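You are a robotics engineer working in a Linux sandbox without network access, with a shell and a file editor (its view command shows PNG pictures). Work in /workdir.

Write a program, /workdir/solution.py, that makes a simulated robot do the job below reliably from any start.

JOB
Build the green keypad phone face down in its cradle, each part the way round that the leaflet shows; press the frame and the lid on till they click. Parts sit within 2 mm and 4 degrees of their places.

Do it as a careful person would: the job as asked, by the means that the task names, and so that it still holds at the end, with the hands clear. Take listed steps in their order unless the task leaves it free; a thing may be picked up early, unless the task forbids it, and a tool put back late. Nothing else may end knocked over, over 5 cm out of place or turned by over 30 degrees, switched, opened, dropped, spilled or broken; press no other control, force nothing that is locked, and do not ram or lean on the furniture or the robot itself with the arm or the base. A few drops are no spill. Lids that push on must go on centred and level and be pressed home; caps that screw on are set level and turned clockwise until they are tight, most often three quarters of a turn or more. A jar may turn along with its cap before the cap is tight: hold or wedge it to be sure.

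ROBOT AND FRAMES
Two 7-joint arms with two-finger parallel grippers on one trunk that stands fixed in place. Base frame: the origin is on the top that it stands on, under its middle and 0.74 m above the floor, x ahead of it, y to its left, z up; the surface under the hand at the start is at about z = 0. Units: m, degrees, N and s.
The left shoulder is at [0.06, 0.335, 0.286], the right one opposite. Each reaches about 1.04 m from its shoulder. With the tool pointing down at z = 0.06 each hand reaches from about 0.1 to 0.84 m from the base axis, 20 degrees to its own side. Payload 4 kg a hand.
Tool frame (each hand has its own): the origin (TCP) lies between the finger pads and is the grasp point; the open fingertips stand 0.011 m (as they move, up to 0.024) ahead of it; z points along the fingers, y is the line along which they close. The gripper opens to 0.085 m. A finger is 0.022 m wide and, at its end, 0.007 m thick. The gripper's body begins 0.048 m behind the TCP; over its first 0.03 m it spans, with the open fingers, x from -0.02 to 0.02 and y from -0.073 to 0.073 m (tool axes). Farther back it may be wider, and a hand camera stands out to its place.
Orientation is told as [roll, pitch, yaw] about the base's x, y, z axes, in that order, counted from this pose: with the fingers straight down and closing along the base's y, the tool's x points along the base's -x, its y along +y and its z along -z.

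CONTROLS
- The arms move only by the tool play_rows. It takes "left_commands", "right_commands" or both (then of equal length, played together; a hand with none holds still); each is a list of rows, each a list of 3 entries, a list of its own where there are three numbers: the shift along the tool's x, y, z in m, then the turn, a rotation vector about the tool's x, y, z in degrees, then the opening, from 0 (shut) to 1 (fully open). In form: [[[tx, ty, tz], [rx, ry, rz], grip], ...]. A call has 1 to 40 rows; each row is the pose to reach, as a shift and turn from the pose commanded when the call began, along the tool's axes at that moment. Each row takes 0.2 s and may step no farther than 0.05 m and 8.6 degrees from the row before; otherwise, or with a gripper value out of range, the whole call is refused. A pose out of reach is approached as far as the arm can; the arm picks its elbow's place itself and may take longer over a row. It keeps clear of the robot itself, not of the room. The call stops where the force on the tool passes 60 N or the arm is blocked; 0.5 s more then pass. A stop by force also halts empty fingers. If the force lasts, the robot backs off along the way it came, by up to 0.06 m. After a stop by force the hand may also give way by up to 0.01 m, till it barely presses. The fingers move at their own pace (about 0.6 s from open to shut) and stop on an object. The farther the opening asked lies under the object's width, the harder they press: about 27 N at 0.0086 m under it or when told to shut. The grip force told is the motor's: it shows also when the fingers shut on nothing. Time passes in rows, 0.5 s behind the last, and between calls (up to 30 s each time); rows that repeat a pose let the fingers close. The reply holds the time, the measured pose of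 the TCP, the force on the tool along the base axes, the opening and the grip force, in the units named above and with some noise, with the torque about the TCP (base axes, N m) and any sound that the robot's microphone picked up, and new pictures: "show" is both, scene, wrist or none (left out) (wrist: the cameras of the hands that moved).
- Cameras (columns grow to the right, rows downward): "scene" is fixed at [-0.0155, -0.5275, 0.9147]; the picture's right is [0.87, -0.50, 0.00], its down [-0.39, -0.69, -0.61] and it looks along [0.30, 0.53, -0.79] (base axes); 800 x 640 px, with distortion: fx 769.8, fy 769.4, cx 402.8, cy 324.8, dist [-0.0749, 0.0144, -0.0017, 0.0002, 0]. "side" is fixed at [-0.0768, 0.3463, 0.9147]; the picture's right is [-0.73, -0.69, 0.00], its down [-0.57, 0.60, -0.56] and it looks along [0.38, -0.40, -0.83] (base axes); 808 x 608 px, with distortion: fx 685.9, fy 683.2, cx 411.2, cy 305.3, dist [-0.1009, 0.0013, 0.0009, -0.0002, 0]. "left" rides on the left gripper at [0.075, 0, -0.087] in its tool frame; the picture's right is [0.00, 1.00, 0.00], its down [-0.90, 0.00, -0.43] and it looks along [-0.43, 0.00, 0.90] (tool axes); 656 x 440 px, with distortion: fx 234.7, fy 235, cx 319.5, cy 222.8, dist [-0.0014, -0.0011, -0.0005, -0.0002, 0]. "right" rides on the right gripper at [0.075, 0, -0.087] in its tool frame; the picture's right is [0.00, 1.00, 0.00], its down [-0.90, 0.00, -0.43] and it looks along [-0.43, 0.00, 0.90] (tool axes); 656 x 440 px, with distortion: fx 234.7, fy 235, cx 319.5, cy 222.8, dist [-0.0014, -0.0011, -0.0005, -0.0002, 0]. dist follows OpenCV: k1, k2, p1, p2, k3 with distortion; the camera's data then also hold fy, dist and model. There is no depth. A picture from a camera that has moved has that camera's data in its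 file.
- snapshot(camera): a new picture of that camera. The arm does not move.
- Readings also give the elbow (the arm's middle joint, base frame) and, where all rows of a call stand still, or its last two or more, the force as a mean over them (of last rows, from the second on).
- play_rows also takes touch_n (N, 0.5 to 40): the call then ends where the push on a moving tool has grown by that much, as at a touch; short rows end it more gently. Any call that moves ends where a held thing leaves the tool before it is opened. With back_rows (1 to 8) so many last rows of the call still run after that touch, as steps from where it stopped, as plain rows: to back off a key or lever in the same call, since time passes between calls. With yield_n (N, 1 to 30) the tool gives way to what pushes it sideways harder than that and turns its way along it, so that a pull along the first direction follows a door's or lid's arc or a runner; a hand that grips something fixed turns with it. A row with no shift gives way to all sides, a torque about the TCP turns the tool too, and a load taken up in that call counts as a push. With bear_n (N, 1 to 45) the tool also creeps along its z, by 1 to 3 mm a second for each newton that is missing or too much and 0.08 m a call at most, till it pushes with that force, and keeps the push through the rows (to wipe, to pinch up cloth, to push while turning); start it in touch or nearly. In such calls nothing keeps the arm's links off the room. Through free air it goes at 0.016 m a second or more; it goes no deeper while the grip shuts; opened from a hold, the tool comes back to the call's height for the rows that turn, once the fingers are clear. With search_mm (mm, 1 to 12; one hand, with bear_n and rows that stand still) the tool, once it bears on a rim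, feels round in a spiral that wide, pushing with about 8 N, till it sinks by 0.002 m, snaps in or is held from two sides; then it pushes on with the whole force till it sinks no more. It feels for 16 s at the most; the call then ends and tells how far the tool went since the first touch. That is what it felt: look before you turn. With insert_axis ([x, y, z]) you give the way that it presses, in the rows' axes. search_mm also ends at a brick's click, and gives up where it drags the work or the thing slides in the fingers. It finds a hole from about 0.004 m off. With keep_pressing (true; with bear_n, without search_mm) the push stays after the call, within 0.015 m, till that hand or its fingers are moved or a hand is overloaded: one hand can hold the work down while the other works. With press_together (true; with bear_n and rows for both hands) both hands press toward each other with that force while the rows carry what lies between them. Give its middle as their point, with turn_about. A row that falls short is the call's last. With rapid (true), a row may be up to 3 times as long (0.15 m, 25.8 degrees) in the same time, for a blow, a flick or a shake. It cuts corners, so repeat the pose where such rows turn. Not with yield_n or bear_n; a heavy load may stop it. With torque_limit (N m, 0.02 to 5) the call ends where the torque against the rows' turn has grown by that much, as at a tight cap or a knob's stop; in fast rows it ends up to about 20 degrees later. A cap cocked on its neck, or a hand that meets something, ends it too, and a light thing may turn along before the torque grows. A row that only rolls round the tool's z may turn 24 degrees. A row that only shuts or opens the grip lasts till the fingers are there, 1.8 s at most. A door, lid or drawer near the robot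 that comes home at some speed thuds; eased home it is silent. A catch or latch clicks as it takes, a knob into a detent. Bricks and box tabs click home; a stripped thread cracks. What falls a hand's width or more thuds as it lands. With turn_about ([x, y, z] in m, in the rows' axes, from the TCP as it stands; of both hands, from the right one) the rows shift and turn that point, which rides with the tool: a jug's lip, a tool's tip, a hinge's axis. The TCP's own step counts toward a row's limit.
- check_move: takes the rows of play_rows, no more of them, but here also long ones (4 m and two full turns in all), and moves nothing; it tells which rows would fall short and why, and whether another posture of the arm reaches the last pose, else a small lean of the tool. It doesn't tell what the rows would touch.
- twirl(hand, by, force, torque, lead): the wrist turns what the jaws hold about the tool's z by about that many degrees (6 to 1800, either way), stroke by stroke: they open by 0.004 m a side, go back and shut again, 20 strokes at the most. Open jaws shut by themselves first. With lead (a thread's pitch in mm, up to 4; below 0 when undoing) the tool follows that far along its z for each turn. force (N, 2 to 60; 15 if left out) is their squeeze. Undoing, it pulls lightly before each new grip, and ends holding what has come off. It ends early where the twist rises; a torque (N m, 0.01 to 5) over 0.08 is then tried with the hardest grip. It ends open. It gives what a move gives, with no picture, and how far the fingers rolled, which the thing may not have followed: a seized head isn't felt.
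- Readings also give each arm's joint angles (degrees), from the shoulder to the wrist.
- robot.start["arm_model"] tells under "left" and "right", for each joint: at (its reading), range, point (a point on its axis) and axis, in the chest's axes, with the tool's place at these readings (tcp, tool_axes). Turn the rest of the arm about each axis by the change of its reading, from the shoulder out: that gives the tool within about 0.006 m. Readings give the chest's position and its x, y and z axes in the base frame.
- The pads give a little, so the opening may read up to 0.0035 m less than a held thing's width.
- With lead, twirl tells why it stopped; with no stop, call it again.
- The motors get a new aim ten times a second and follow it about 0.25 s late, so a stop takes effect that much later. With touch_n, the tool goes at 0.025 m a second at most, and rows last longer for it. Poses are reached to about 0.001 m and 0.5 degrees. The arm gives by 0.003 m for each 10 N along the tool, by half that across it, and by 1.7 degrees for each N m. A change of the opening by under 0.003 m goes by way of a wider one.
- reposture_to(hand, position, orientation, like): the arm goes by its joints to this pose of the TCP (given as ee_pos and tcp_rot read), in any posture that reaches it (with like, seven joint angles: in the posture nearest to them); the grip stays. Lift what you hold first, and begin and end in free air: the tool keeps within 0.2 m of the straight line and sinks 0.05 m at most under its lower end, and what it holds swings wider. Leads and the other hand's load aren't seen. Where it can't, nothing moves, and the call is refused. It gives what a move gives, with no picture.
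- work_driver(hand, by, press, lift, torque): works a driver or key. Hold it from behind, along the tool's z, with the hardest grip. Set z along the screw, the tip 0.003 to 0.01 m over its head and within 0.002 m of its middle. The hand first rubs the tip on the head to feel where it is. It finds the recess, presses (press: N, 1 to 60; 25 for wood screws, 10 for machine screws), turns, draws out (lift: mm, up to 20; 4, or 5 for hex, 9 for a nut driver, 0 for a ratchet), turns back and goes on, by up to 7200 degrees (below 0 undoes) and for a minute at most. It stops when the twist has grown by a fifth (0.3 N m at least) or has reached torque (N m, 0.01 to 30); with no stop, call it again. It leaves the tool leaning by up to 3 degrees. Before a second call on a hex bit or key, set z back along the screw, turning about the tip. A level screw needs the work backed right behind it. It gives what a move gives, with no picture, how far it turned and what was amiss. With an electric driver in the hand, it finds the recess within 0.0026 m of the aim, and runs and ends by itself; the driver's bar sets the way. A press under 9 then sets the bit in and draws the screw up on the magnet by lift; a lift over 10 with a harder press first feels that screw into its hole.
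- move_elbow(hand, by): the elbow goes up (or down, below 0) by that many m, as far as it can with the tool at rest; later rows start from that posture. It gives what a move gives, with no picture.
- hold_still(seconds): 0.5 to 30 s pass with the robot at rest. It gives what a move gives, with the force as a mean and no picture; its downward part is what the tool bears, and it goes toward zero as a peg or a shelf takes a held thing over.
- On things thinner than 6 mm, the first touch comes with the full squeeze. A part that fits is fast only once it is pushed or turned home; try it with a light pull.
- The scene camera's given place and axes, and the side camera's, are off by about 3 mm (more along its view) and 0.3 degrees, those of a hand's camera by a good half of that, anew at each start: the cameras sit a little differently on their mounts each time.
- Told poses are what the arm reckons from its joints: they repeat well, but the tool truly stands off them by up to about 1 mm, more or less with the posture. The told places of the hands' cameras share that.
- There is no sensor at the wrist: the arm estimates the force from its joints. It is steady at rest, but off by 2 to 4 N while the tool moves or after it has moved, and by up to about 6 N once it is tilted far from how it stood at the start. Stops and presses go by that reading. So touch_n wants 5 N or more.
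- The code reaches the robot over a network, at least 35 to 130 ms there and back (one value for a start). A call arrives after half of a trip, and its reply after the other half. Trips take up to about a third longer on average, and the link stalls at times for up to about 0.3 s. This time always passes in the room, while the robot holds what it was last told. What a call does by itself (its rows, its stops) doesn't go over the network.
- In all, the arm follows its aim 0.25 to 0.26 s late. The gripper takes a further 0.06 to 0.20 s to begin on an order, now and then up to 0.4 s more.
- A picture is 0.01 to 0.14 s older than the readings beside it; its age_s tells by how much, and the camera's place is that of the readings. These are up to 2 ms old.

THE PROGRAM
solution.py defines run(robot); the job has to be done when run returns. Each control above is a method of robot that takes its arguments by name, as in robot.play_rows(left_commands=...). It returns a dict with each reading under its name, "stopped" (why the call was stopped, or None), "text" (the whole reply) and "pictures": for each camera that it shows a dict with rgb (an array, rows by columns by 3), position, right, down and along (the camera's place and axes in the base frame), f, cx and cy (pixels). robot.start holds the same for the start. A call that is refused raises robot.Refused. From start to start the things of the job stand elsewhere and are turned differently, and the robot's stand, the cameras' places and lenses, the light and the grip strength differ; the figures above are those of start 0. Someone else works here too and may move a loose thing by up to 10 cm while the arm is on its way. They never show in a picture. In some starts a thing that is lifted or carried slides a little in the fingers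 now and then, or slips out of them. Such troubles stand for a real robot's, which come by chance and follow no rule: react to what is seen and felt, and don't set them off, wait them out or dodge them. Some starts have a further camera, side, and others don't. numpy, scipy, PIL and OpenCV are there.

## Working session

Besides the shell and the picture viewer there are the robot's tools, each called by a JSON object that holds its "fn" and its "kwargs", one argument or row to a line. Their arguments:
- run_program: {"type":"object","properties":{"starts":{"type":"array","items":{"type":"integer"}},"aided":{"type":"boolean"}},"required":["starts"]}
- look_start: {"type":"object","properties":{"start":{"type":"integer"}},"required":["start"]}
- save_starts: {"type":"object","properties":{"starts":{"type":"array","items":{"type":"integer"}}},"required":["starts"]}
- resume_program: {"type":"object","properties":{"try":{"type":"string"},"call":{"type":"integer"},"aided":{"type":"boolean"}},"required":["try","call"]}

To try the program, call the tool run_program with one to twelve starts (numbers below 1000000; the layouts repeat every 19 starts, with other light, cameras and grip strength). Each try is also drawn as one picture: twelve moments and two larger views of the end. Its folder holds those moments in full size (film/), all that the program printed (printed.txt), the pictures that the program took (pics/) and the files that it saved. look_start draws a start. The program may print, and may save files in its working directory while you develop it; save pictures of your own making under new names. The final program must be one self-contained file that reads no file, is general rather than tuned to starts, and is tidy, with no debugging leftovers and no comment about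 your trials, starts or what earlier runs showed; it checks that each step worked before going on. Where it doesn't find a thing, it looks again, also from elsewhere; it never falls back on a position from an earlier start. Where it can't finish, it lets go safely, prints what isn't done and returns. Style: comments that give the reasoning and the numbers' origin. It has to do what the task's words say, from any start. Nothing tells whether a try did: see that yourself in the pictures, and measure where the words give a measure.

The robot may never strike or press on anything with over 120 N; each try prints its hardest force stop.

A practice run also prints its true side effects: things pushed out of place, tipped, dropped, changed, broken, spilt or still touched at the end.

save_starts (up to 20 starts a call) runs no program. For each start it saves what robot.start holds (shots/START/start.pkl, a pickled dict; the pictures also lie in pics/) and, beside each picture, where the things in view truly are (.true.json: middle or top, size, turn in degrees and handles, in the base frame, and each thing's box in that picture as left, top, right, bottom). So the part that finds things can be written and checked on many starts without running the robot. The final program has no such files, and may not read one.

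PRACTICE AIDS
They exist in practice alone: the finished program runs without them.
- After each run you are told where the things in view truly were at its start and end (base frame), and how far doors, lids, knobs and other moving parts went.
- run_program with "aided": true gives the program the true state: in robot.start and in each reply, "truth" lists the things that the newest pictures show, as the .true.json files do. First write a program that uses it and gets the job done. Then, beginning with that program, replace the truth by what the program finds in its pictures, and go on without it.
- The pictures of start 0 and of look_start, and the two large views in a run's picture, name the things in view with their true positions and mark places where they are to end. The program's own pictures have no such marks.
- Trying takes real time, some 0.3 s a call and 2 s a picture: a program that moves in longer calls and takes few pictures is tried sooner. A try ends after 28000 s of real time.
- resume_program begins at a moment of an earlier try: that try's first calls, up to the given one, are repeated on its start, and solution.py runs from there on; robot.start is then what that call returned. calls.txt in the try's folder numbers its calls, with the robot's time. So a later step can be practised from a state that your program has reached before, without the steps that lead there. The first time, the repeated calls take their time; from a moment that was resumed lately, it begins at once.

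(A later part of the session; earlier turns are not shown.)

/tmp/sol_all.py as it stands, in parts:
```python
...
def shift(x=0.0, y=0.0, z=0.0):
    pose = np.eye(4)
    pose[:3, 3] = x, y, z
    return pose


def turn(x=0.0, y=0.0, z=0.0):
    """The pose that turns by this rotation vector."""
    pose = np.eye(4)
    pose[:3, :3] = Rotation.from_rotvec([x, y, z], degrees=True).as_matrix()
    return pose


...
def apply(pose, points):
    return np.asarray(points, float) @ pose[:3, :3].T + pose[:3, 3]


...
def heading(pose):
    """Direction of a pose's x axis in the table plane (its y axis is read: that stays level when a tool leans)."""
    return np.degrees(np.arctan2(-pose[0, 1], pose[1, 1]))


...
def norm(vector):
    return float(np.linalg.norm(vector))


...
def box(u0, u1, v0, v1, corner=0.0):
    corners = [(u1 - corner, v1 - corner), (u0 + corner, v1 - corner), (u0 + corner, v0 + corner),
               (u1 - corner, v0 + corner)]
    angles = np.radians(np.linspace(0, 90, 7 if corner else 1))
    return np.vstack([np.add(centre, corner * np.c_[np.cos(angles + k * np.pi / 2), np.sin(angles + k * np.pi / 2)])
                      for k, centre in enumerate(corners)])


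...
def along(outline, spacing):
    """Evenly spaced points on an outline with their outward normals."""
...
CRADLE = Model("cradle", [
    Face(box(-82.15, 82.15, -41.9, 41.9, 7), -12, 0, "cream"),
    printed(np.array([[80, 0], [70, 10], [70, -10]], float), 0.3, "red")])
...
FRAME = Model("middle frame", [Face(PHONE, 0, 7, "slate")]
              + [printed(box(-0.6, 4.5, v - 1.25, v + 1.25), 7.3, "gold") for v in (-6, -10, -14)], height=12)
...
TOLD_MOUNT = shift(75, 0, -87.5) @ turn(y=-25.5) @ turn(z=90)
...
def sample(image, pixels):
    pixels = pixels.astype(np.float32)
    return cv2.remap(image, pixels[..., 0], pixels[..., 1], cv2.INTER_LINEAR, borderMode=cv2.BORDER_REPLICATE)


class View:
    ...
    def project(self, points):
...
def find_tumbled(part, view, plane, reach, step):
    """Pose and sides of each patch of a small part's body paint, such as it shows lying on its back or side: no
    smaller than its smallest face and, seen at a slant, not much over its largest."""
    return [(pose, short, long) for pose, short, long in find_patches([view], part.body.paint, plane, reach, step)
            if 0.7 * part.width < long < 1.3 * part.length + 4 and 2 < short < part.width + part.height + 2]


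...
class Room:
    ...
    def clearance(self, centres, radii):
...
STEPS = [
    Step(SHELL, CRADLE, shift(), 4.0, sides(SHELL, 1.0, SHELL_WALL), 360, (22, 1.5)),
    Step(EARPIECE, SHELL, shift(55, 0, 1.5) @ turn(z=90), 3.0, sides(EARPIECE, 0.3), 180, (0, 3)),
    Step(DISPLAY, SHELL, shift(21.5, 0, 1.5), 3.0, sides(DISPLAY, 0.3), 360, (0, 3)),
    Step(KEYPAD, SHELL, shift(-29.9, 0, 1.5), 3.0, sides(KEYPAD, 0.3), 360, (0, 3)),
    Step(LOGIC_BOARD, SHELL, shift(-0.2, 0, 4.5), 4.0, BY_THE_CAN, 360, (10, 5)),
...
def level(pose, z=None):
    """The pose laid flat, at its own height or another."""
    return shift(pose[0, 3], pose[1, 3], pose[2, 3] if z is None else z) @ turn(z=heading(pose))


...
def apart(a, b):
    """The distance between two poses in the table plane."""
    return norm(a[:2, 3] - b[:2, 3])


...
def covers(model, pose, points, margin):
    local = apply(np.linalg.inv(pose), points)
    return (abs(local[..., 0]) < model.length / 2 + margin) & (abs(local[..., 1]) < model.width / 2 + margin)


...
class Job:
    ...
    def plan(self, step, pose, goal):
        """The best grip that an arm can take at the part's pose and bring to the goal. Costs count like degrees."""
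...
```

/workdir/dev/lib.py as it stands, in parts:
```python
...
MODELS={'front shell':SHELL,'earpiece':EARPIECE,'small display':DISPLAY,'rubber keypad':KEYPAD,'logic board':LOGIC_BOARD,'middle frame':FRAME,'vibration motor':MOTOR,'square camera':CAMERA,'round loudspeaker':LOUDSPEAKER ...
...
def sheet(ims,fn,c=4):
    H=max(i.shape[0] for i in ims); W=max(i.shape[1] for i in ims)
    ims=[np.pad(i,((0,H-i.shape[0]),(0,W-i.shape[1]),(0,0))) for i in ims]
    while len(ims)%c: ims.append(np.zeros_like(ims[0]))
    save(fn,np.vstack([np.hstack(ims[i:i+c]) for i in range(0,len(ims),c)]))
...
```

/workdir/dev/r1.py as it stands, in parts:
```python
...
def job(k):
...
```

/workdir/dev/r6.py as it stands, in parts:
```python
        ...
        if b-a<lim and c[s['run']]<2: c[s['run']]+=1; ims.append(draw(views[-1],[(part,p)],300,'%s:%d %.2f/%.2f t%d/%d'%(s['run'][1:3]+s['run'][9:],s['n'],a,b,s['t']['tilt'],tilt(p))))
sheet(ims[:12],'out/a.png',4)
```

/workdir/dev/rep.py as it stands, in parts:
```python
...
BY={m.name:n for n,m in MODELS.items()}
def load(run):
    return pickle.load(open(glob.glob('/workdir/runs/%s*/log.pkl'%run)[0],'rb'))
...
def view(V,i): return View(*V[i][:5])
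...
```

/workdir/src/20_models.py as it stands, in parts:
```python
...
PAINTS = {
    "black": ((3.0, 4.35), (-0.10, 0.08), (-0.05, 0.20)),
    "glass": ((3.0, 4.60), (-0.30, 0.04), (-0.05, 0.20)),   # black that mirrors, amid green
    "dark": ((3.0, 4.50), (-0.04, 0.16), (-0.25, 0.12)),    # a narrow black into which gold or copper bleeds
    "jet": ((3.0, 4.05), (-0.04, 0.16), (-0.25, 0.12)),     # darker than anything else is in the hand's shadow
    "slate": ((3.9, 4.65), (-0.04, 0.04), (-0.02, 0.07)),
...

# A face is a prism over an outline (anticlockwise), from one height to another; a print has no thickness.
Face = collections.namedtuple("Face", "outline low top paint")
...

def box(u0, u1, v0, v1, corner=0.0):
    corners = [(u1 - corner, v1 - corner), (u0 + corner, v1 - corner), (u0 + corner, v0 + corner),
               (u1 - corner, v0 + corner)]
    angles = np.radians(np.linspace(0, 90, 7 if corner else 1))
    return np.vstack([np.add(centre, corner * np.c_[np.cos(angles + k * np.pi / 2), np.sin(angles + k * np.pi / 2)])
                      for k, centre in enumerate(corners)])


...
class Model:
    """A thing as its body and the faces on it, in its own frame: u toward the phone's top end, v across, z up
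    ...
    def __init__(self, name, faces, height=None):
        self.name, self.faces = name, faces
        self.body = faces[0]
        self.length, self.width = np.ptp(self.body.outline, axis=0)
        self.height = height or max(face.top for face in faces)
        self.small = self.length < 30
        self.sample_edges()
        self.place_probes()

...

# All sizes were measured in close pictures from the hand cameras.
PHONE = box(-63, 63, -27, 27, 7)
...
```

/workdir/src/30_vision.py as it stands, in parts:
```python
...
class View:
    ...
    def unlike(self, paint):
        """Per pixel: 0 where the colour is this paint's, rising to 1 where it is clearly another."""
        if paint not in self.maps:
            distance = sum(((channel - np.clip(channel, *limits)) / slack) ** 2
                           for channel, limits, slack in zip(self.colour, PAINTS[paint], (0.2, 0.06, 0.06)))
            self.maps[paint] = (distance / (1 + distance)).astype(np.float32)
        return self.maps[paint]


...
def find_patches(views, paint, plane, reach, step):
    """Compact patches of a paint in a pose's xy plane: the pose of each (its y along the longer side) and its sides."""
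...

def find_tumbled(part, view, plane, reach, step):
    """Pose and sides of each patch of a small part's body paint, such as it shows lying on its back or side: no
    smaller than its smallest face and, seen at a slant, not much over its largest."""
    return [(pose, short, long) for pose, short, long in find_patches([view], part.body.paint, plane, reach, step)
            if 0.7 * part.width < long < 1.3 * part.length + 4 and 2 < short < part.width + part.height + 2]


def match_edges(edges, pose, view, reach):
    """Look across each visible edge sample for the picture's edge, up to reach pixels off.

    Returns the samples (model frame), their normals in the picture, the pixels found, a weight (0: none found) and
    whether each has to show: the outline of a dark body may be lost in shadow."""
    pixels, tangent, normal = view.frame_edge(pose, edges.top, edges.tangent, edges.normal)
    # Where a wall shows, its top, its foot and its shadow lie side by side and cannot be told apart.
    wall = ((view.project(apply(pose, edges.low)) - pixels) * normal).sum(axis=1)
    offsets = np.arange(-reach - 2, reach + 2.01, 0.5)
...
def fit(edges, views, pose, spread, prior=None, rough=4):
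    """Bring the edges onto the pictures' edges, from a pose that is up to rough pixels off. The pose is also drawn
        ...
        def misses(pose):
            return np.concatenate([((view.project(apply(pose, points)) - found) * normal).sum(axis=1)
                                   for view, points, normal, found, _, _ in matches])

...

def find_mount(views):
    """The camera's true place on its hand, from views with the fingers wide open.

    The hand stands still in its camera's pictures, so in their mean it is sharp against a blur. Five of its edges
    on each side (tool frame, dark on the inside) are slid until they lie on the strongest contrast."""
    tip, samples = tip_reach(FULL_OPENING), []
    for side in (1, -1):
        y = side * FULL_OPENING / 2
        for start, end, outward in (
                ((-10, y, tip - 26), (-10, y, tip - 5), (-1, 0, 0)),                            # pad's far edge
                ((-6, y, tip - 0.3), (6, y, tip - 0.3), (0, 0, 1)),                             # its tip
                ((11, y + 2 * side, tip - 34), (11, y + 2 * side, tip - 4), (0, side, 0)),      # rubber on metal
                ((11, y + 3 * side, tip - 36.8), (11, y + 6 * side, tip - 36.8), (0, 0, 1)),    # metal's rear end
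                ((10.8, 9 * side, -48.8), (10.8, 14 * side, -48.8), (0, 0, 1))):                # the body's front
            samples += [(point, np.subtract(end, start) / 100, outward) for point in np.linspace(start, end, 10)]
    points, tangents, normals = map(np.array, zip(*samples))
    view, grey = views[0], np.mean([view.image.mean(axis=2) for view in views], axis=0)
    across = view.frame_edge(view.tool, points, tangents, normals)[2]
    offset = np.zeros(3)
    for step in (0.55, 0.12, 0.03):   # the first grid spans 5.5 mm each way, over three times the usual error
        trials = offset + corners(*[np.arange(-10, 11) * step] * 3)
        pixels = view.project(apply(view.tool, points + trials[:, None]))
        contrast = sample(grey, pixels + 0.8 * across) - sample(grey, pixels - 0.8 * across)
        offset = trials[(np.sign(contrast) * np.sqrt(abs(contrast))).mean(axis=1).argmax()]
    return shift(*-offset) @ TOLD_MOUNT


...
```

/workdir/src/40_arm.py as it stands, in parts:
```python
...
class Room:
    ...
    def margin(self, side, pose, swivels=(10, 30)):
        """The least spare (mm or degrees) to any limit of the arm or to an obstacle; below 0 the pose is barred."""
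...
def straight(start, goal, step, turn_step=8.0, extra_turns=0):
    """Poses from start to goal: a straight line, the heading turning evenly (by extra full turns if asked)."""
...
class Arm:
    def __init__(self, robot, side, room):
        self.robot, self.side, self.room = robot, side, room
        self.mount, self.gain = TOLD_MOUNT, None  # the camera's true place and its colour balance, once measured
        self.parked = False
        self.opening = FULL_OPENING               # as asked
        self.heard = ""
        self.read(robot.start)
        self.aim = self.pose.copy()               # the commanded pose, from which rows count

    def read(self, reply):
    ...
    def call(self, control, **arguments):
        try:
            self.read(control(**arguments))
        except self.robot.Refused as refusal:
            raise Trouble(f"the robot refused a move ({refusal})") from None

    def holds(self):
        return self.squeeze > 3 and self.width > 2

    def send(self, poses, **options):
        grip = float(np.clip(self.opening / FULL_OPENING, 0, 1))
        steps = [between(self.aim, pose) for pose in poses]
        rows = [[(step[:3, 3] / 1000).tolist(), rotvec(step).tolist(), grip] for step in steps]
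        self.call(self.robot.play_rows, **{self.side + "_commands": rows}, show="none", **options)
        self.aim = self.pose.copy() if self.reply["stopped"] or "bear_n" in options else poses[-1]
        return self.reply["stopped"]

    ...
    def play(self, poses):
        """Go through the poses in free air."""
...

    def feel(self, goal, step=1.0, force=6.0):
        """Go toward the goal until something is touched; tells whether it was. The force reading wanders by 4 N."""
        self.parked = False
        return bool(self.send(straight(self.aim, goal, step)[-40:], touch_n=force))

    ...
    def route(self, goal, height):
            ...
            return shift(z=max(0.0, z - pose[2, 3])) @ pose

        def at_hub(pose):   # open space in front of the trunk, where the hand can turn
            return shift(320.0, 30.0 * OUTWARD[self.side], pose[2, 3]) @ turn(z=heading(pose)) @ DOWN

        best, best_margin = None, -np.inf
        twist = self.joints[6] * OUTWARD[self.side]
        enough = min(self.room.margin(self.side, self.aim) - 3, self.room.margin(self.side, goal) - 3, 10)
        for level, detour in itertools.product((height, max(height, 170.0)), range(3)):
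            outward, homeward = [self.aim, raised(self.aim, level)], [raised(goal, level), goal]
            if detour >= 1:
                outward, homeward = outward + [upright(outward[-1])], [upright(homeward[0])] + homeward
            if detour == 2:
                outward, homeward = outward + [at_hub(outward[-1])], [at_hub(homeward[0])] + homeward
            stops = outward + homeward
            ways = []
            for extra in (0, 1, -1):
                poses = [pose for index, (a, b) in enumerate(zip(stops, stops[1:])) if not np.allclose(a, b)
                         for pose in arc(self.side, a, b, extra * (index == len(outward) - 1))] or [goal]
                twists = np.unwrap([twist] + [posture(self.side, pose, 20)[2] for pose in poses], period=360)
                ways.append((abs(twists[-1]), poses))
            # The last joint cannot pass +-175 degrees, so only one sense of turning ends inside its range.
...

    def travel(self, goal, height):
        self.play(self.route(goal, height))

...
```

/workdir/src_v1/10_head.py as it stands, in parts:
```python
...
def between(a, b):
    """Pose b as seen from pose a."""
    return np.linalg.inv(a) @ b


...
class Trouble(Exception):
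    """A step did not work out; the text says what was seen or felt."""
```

{"fn": "run_program", "kwargs": {
  "starts": [0],
  "aided": true
}}

```text
start 0: the program ran to its end; ended at 288 s after 212 calls; force stops 0; side effects: none; picture: runs/025_start0/film.png
truly, at the start (base frame, m): front shell middle [0.342, 0.24, 0.019], turned -83.0 degrees; rubber keypad middle [0.218, 0.224, 0.017], turned -83.0 degrees; small display middle [0.23, 0.13, 0.017], turned -83.0 degrees; earpiece middle [0.262, -0.206, 0.017], turned -93.0 degrees; logic board middle [0.354, 0.146, 0.017], turned -83.0 degrees; round loudspeaker middle [0.307, -0.208, 0.018], turned -93.0 degrees; square camera middle [0.303, -0.264, 0.018], turned -93.0 degrees; vibration motor middle [0.259, -0.262, 0.018], turned -93.0 degrees; slim battery middle [0.286, -0.145, 0.018], turned -93.0 degrees; middle frame middle [0.179, -0.001, 0.006], turned -51.0 degrees; battery lid middle [0.428, -0.349, 0.009], turned -139.0 degrees; keypad phone leaflet middle [0.611, 0.026, 0.133], turned -90.0 degrees; rear parts board middle [0.362, -0.208, 0.008], turned -93.0 degrees; front parts board middle [0.303, 0.187, 0.008], turned -83.0 degrees; red scrap tray middle [0.31, 0.445, 0.011], turned -90.0 degrees; camera leaflet middle [0.609, 0.6, 0.133], turned -90.0 degrees
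truly, at the end (base frame, m): front shell middle [0.342, 0.24, 0.019], turned -83.0 degrees; rubber keypad middle [0.218, 0.224, 0.017], turned -83.0 degrees; small display middle [0.346, 0.057, 0.002], turned -82.0 degrees; earpiece middle [0.4, -0.021, 0.014], turned -177.0 degrees; logic board middle [0.354, 0.146, 0.017], turned -83.0 degrees; round loudspeaker middle [0.37, -0.02, 0.015], turned -98.0 degrees; square camera middle [0.303, -0.264, 0.018], turned -93.0 degrees; vibration motor middle [0.259, -0.262, 0.018], turned -93.0 degrees; slim battery middle [0.286, -0.145, 0.018], turned -93.0 degrees; middle frame middle [0.179, -0.001, 0.006], turned -51.0 degrees; battery lid middle [0.428, -0.349, 0.009], turned -139.0 degrees; front parts board middle [0.303, 0.187, 0.008], turned -83.0 degrees; black rubber pad middle [0.14, -0.715, 0.018], turned -90.0 degrees; pink phone body middle [0.24, -0.715, 0.019], turned -90.0 degrees; phone parts board middle [0.24, -0.715, 0.008], turned -90.0 degrees; keypad phone leaflet middle [0.611, 0.026, 0.133], turned -90.0 degrees
clearing [351.  59.   0.]
earpiece 4 (array([350.,  59.,   2.]), -93.0, 0) [17.  0.  0.] (-93.0, 0) [-1.5  0.   3.7] -0.5
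earpiece 8 (array([367.,  59.,   2.]), -93.0, 0) [-20.   0.   0.] (-93.0, 0) [2.7 0.4 8.8] -0.9
loudspeaker 4 (array([351.,  59.,   3.]), -94.0, 0) [19.  0.  0.] (-94.0, 0) [-1.4 -0.4  4.7] -0.6
loudspeaker 8 (array([370.,  59.,   3.]), -94.0, 0) [-19.  -1.   0.] (-94.0, 0) [ 4.1 -0.1  8.4] -0.7
display 4 (array([351.,  59.,   2.]), -83.0, 0) [15. -1.  0.] (-83.0, 0) [-2.  -0.5  6.2] -0.9
display 8 (array([366.,  58.,   2.]), -83.0, 0) [-20.  -1.   0.] (-82.0, 0) [3.3 0.3 8. ] -0.8
Not done: the fingers met something on the way down to the display. Not in place: front shell, earpiece, display, keypad, logic board, middle frame, vibration motor, square camera, loudspeaker, battery, lid
calls 212 t 288.1
```

```bash
cd /workdir; cat > dev/r8.py <<'E'
from r1 import *
g=np.random.default_rng(1); res=collections.Counter(); bad=[]
for k in range(19):
    j,T=job(k)
    for st in (STEPS[5],STEPS[10]):
        if st.part not in j.lying: continue
        p0=j.lying[st.part]; goal=j.cradle@(shift(z=4.5) if st.base is FRAME else np.eye(4))@st.seat; keep=j.lying; j.lying={}
        for _ in range(12):
            a=g.uniform(0,6.28); r=g.uniform(30,100); p=level(shift(r*np.cos(a),r*np.sin(a))@p0@turn(z=g.uniform(-30,30)),4)
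            body=apply(p,np.pad(along(st.part.body.outline,5)[0],((0,0),(0,1))))
            if j.room.clearance(np.vstack([body[:4],body])+(0,0,0),np.r_[[0]*4,[-20]*len(body)])-20<10 and min(np.hypot(*(body[:,:2]-c).T).min() for c in ((0,0),(60,-332),(60,332)))<62: continue
            if (body[:,0]>j.room.leaflet_foot[0]+j.room.leaflet_foot[1]*body[:,1]).any() or body[:,0].min()<-20 or covers(CRADLE,j.cradle,body,0).any(): continue
            try: j.plan(st,p,goal); res['direct']+=1
            except Trouble:
                try: j.plan(st,p,p); res['relay']+=1; bad.append(('R',k,*np.round(p[:2,3]).astype(int).tolist(),int(heading(p))))
                except Trouble: res['none']+=1; bad.append(('N',k,*np.round(p[:2,3]).astype(int).tolist(),int(heading(p))))
        j.lying=keep
print(res,bad)
E
time python dev/r8.py; python dev/rep.py 021_start3 grabbed | head -8 | cut -c1-120
```

```text
Counter({'direct': 354}) []
== 021_start3
387 l grabbed rpiece 0.00 32.70 [-95.2 -39.0 12.2 0.0 0.0 -56.5] z 0-3 t180
451 r grabbed rpiece 0.00 32.60 [-1.7 9.3 0.0 0.0 0.0 87.9] z 0-3 t180
857 l grabbed rpiece 19.70 21.70 [-155.0 62.4 8.0 0.0 0.0 -57.7] z 0-3 t180
1531 r grabbed  motor 11.90 23.60 [0.2 0.2 0.0 0.0 0.0 -88.0] z 8-22 t148
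1583 l grabbed  motor 0.00 33.00 [-5.3 -1.7 -20.0 0.0 0.0 -86.7] z 20-26 t177
1626 l grabbed  motor 0.00 31.00 [-1.0 2.7 -19.0 0.0 0.0 88.5] z 19-26 t175
1653 l grabbed  motor 0.00 33.30 [-0.5 0.7 -19.0 0.0 0.0 88.5] z 19-26 t175
real	0m5.713s
user	0m5.695s
sys	0m0.125s
```

```bash
cd /workdir; cat > dev/r9.py <<'E'
from rep import *
ims=[]
for run in sys.argv[1].split(','):
  L,V=load(run); c=collections.Counter()
  for e in L:
    if e['kind']=='note' and e['tag']=='outline' and sys.argv[2] in e['part']:
        v=view(V,e['views'][0]); t=e['truth'][BY[e['part']]]; k=(e['part'],tuple(np.round(e['pose'][:2,3]/12))); c[k]+=1
        if c[k]>1: continue
        px=v.project(e['pose'][:3,3][None])[0]; h=45; K=240/(2*h); M=np.array([[K,0,120-K*px[0]],[0,K,120-K*px[1]]])
        im=cv2.warpAffine(np.clip(255*(np.clip(v.image,0,255)/255)**0.75,0,255).astype(np.uint8),M,(240,240),flags=cv2.INTER_CUBIC)
        q=v.project(apply(e['pose'],[(*p,3) for p in box(-e['b']/2,e['b']/2,-e['a']/2,e['a']/2)])); cv2.polylines(im,[np.round(q@M[:,:2].T+M[:,2]).astype(np.int32)],True,(0,255,0))
        q=v.project(np.array([t['centre']])*1000)[0]; cv2.drawMarker(im,tuple(np.round(M[:,:2]@q+M[:,2]).astype(int).tolist()),(255,0,255),0,8)
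        cv2.putText(im,'%s %d %s %.0fx%.0f t%d'%(run[-3:],e['n'],e['part'][-5:],e['a'],e['b'],t['tilt']),(2,12),0,0.42,(255,255,0)); ims.append(im)
sheet(ims[:20],'out/a.png',5)
E
rm -f out/a.png; python dev/r9.py 021_start3,020_start3,021_start6,023_start197 ''
```

```text
(no output)
```

View /workdir/out/a.png

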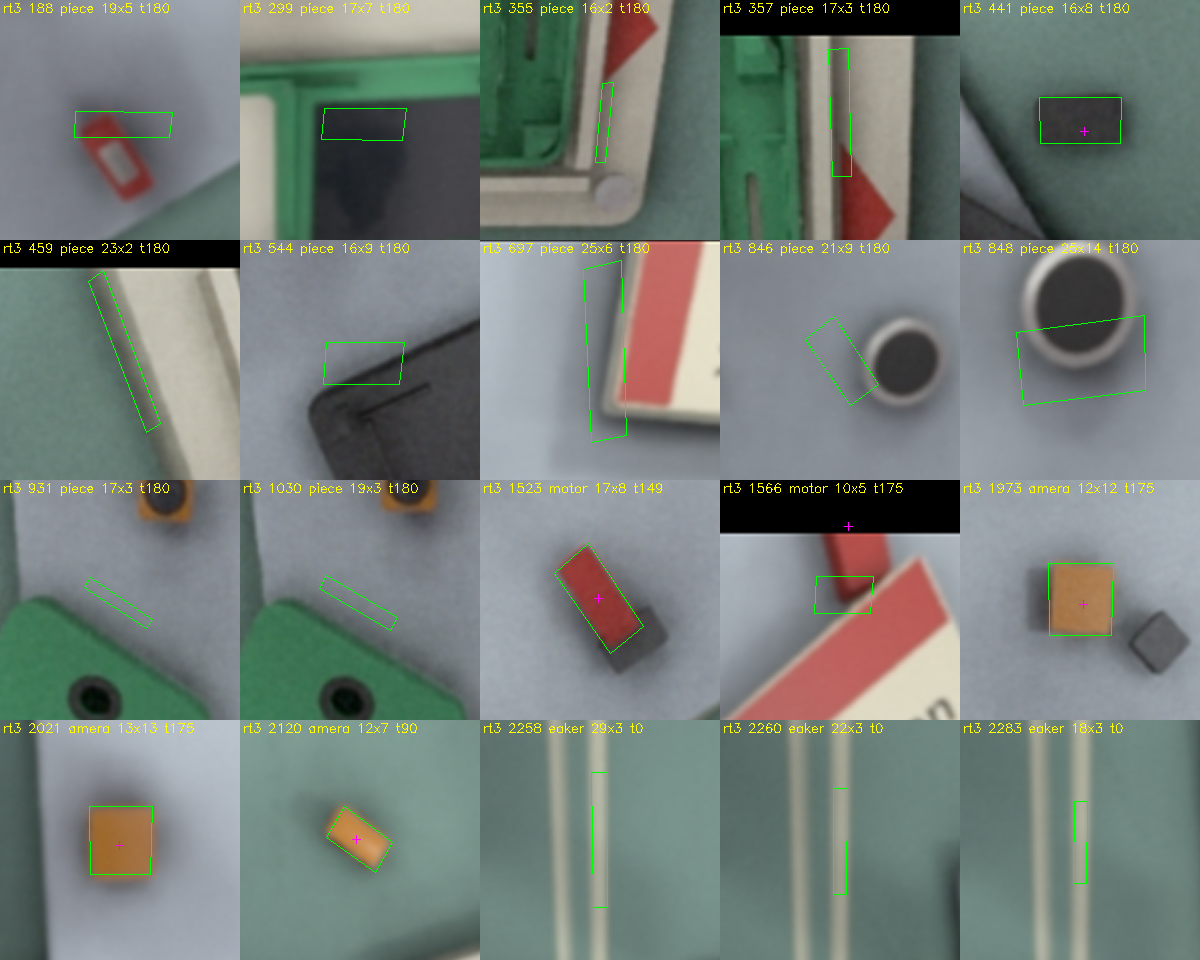

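```bash
cd /workdir; cat > dev/s1.py <<'E'
from rep import *
def contrast(view,pose,short,long):
    points,normals=along(box(-short/2,short/2,-long/2,long/2),1.5)
    a,b=(np.array([sample(ch,view.project(apply(pose,np.pad(points+d*normals,((0,0),(0,1)))))[None])[0] for ch in view.colour]).T for d in (-1.5,2.5))
    return np.percentile(np.linalg.norm((a-b)/(.2,.06,.06),axis=1),25)
for run in sys.argv[1].split(','):
  L,V=load(run); seen=collections.Counter()
  sv=[i for i in range(len(V)) if abs(V[i][1][2,3]-125)<3 and not np.allclose(V[i][3],TOLD_MOUNT)]
  lastview=0
  for e in L:
    if e['kind']!='note': continue
    if e['views']: lastview=max(e['views'])
    m=MODELS.get(BY.get(e['part']))
    if m is None or not m.small: continue
    t=e['truth'][BY[e['part']]]; c=np.array(t['centre'])*1000
    if e['tag']=='survey' and t['tilt']>30:
        nxt=[i for i in sv if i>lastview][:7]
        if len(nxt)<7 or nxt[0]-lastview>9: continue
        seen[e['part'],t['tilt']]+=1
        if seen[e['part'],t['tilt']]>2: continue
        o=[]
        for i in nxt:
            v=view(V,i)
            for p,s,l in find_tumbled(m,v,shift(270,v.camera[1,3],10),260,0.8):
                if 0<p[0,3]<520: o.append((contrast(v,p,s,l),s,l,norm(p[:2,3]-c[:2])<12,p[:2,3]))
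        o.sort(key=lambda x:-x[0])
        print(run,e['n'],e['part'],t['tilt'],'TRUE',['%.1f %.0fx%.0f'%x[:3] for x in o if x[3]],'\n    false',len(o),['%.1f %.0fx%.0f@%d,%d'%(*x[:3],*x[4]) for x in o if not x[3]][:7])
    if e['tag']=='outline':
        v=view(V,e['views'][0]); ok=norm(e['pose'][:2,3]-c[:2])<6
        k=(e['part'],tuple(np.round(e['pose'][:2,3]/12))); seen[k]+=1
        if seen[k]==1: print('   outline',e['n'],e['part'][-5:],'T' if ok else '-',' '.join('%.1f %.1fx%.1f'%(contrast(v,p,s,l),s,l) for p,s,l in find_tumbled(m,v,e['pose']@shift(z=m.height),40,0.4) if apart(p,e['pose'])<4))
E
python dev/s1.py 021_start3,020_start3,021_start6 | cut -c1-200
```

```text
021_start3 174 earpiece 180 TRUE ['3.5 9x17', '3.1 10x18'] 
    false 56 ['4.8 6x20@274,-515', '4.7 6x27@142,-516', '3.8 8x9@260,-180', '3.7 8x8@259,-172', '3.3 2x8@258,-640', '3.2 2x18@409,37', '3.2 2x8@389,37']
   outline 188 piece - 
021_start3 190 earpiece 180 TRUE ['3.5 8x16', '3.1 9x18'] 
    false 38 ['4.7 8x9@258,-169', '3.7 7x8@259,-184', '3.1 10x13@254,-588', '2.9 11x13@223,-112', '2.7 2x12@311,-17', '2.7 4x8@261,-175', '2.5 2x8@364,-20']
   outline 299 piece - 
   outline 355 piece - 
   outline 357 piece - 2.8 3.2x24.0
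   outline 441 piece T 3.9 9.2x18.0
   outline 459 piece - 
   outline 544 piece - 
   outline 697 piece - 
   outline 846 piece - 
   outline 848 piece - 0.4 13.2x24.4
   outline 931 piece - 
   outline 1030 piece - 
021_start3 1501 vibration motor 149 TRUE ['12.6 8x21', '9.6 10x21'] 
    false 4 ['2.6 8x15@424,80', '0.2 3x9@267,-41']
021_start3 1509 vibration motor 149 TRUE [] 
    false 1 ['2.6 8x16@424,80']
   outline 1523 motor T 15.9 8.0x17.2
021_start3 1558 vibration motor 175 TRUE [] 
    false 1 ['2.6 8x16@424,80']
   outline 1566 motor T 2.3 6.4x10.8
021_start3 1685 vibration motor 175 TRUE ['14.7 9x19', '13.9 9x19'] 
    false 3 ['2.3 9x15@425,80']
021_start3 1961 square camera 175 TRUE ['9.7 13x13', '3.8 11x15'] 
    false 5 ['7.0 6x14@352,73', '4.3 8x10@228,-570', '2.6 4x9@334,529']
021_start3 1967 square camera 175 TRUE [] 
    false 3 ['6.3 7x14@351,73', '3.5 4x8@476,37', '3.1 6x10@229,-570']
   outline 1973 amera T 11.2 12.0x12.4
   outline 2021 amera T 12.3 14.0x14.0
021_start3 2114 square camera 90 TRUE ['8.4 4x8'] 
    false 4 ['7.0 6x13@351,72', '4.7 9x10@228,-570', '2.7 4x9@333,529']
   outline 2120 amera T 14.1 6.8x12.0
   outline 2258 eaker - 
   outline 2260 eaker - 
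   outline 2283 eaker - 
   outline 2285 eaker - 
   outline 2349 eaker - 
020_start3 623 vibration motor 180 TRUE ['12.9 8x17', '9.4 10x18'] 
    false 3 ['1.8 8x16@424,80']
020_start3 631 vibration motor 180 TRUE ['11.7 9x18', '10.3 10x18'] 
    false 4 ['1.7 9x16@425,79', '0.8 2x8@268,-41']
   outline 643 motor T 17.3 7.2x16.4
   outline 685 motor T 17.3 7.2x16.4
   outline 902 motor - 3.5 10.4x14.8
020_start3 1104 square camera 180 TRUE ['11.5 12x12'] 
    false 4 ['7.2 6x13@351,72', '6.2 3x11@269,-65', '4.4 9x10@228,-570']
   outline 1112 amera - 9.6 5.2x8.8
020_start3 1201 square camera 180 TRUE ['11.6 12x12'] 
    false 3 ['7.2 6x13@352,72', '3.9 8x10@228,-570']
   outline 1207 amera T 10.6 11.2x11.2
   outline 1229 amera T 14.5 11.6x12.0
020_start3 1330 loudspeaker 90 TRUE ['3.9 6x18', '3.5 6x17'] 
    false 5 ['3.9 2x15@208,-213', '3.4 3x29@475,378', '2.3 11x26@223,-660']
   outline 1336 eaker T 4.8 6.0x16.4
   outline 1356 eaker T 4.1 6.0x17.6
021_start6 697 square camera 180 TRUE ['9.8 12x13', '0.3 5x12'] 
    false 4 ['7.7 6x13@351,72', '3.1 10x10@228,-570']
021_start6 705 square camera 180 TRUE ['9.5 12x13', '0.5 5x12'] 
    false 4 ['7.5 6x13@351,72', '3.2 9x10@229,-571']
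   outline 714 amera T 9.1 11.6x11.6
021_start6 784 square camera 179 TRUE ['0.7 5x12'] 
    false 3 ['8.7 6x12@350,72', '6.1 6x13@351,78']
   outline 791 amera T 12.0 11.6x11.6
   outline 849 amera T 14.7 5.2x11.6
```

```bash
cd /workdir; cp -r src src_v2; python - <<'E'
def edit(p,*pairs):
    s=open(p).read()
    for a,b in pairs:
        assert s.count(a)==1,(p,s.count(a),a[:70]); s=s.replace(a,b)
    open(p,'w').write(s)
def between_(p,a,b):
    s=open(p).read(); i=s.index(a); return s[i:s.index(b,i)]

edit('src/10_head.py',('''    """A step did not work out; the text says what was seen or felt."""

''','''    """A step did not work out; the text says what was seen or felt."""


class OutOfReach(Trouble):
    """The arm did not get to a pose."""
'''))

edit('src/20_models.py',('''# A face is a prism''','''SLACK = np.array([0.2, 0.06, 0.06])   # in each channel, a difference that is just clear to see

# A face is a prism'''),
('''def box(u0''','''def alike(paint, other):
    return all(a[0] < b[1] and b[0] < a[1] for a, b in zip(PAINTS[paint], PAINTS[other]))


def box(u0'''),
('''        self.small = self.length < 30
''','''        self.small = self.length < 30
        self.rim = np.pad(along(self.body.outline, 3)[0], ((0, 0), (0, 1)))   # points round its underside
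'''),
('''# All sizes were''','''def block(name, length, width, height, paint):
    return Model(name, [Face(box(-length / 2, length / 2, -width / 2, width / 2), 0, height, paint)])


# All sizes were'''))

p='src/30_vision.py'
edit(p,("zip(self.colour, PAINTS[paint], (0.2, 0.06, 0.06)))","zip(self.colour, PAINTS[paint], SLACK))"),
(between_(p,'def find_tumbled','def match_edges'),'''def find_tumbled(part, view, plane, reach, step, slack):
    """Pose and sides of each patch that may be a small part on its back or side: of its body's paint, as large as a
    face that it can stand on (or up to slack larger), and sharply set off all round, which a shadow is not."""
    faces = [(a, b) for a, b, c in itertools.permutations((part.length, part.width, part.height)) if a <= b and c < 4 * a]
    for pose, short, long in find_patches([view], part.body.paint, plane, reach, step):
        if any(0.7 * a < short < a + slack and 0.7 * b < long < b + slack for a, b in faces):
            points, normals = along(box(-short / 2, short / 2, -long / 2, long / 2), 1.5)
            ring = view.project(apply(pose, np.pad([points - 1.5 * normals, points + 2.5 * normals], [(0, 0)] * 2 + [(0, 1)])))
            inner, outer = sample(np.dstack(view.colour), ring) / SLACK
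            if np.percentile(np.linalg.norm(inner - outer, axis=1), 30) > 2:
                yield pose, short, long


'''),
('''def find_mount''','''def best_fit(edges, views, starts, spread, rough):
    """The best supported fit from several starts. A second round takes up the fine edges that the first passed by."""
    best = starts[0], 0.0
    for start in starts:
        first = fit(edges, views, start, spread, rough=rough)
        best = max(best, first, fit(edges, views, first[0], spread, rough=3), key=lambda found: found[1])
        if best[1] > 0.9:
            break
    return best


def find_mount'''))

p='src/40_arm.py'
edit(p,
('''            raise Trouble(f"the robot refused''','''            raise OutOfReach(f"the robot refused'''),
(between_(p,'''        self.parked = False
        # 18 rows''','    def feel'),'''        self.parked, loaded = False, self.holds()
        # 18 rows keep a call's turn under 180 degrees, where a rotation vector would flip.
        for first in range(0, len(poses), 18):
            stopped = self.send(poses[first:first + 18])
            if stopped or self.misses(20, 6):
                break
        if not stopped and self.misses(1.3, 0.8):   # after a fast swing the arm may still be catching up
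            stopped = self.send([self.aim] * 2)
        if not stopped and self.misses(1.3, 0.8) and not self.misses(20, 6):
            # Rows are relative, so an aim that was taken from a reading drifts off on a long way.
            self.aim = self.pose.copy()
            stopped = self.send(straight(self.aim, poses[-1], 10) + poses[-1:])
        if loaded and not self.holds():
            raise Trouble("the part has slipped out of the fingers")
        if "left the tool" in str(stopped):   # fingers that were only pressed against something report that too
            nearest = min(range(len(poses)), key=lambda index: norm(between(self.pose, poses[index])[:3, 3]))
            self.play(straight(self.aim, poses[nearest], 10) + poses[nearest + 1:])
        elif stopped or self.misses(4, 2.5):
            self.aim = self.pose.copy()
            raise OutOfReach(f"the {self.side} hand did not get to its pose ({stopped or 'the arm fell short'})")

'''),
('''        return self.squeeze > 3 and self.width > 2
''','''        return self.squeeze > 3 and self.width > max(2, self.opening)
'''),
('''        for level, detour in itertools.product((height, max(height, 170.0)), range(3)):''',
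 '''        for level, by_hub, uprightly in itertools.product((height, max(height, 170.0)), (False, True), (False, True)):'''),
("            if detour >= 1:\n","            if uprightly:\n"),("            if detour == 2:\n","            if by_hub:\n"),
('''    def travel(self''','''    def freest(self, poses):
        """The first of these poses with 5 mm to spare, else the one with the most."""
        return max(poses, key=lambda pose: min(self.room.margin(self.side, pose), 5))

    def travel(self'''))
E
grep -n "shows(\|Block\|free_for\|unexplained\|hindrance" src/50_task.py | cut -c1-140
```

```text
15:Block = collections.namedtuple("Block", "length width")
123:def shows(part, support):
201:        self.furniture = [(Block(short, long), pose) for pose, short, long in boards if 150 < short < long < 280]
203:        self.furniture += [(Block(max(part.length * 2 / 3, part.length - 26), part.width * 2 / 3), pose)
206:    def free_for(self, part, others, margin=0):
225:                                   self.free_for(part, others)) for views, y, reach in areas for z in levels),
230:    def unexplained(self, step, spot, margin):
234:        return (self.free_for(step.part, self.lying, margin)(spot[:3, 3])
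245:                     if self.unexplained(step, spot, 6)]
253:        allowed = self.free_for(part, self.lying if reach > 20 else {})
259:        return pose if misfit < FAIR_MISFIT and shows(part, support) else None
290:    def hindrance(self, part, points):
320:            # A millimetre of hindrance may be an error of the pictures; each further one costs pad on the walls.
321:            hindered, opening = min((12 * max(0, self.hindrance(step.part, apply(start @ hold, finger_points(opening))) - 1)
334:        """The hindrance to the fingers at the freest handle of a part at this pose."""
335:        return min(self.hindrance(step.part, apply(pose @ holding(handle, 0, 0), finger_points(handle.width + 4.5)))
348:        sunk, allowed = self.hindrance(part, apply(pose, body)), self.free_for(part, {})
355:                lift = self.hindrance(part, np.vstack(pushers))
359:                if (not arms or lift > part.body.top - 2 or self.hindrance(part, moved) > sunk + 2
456:                   self.hindrance(part, apply(pose @ grip.hold, finger_points(arm.opening + 4))) + 3)
461:        if not shows(part, support):
503:        bare = (paint_maps(self.views, points, ["mat"])["mat"] < 0.45) & self.free_for(None, {})(points)
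527:                       if self.unexplained(step, pose, 0) and (part is not EARPIECE or long > 15.5)]
531:            pose = level(pose, self.hindrance(part, level(pose, 0)[None, :3, 3]))
635:        if not shows(part, support):
```

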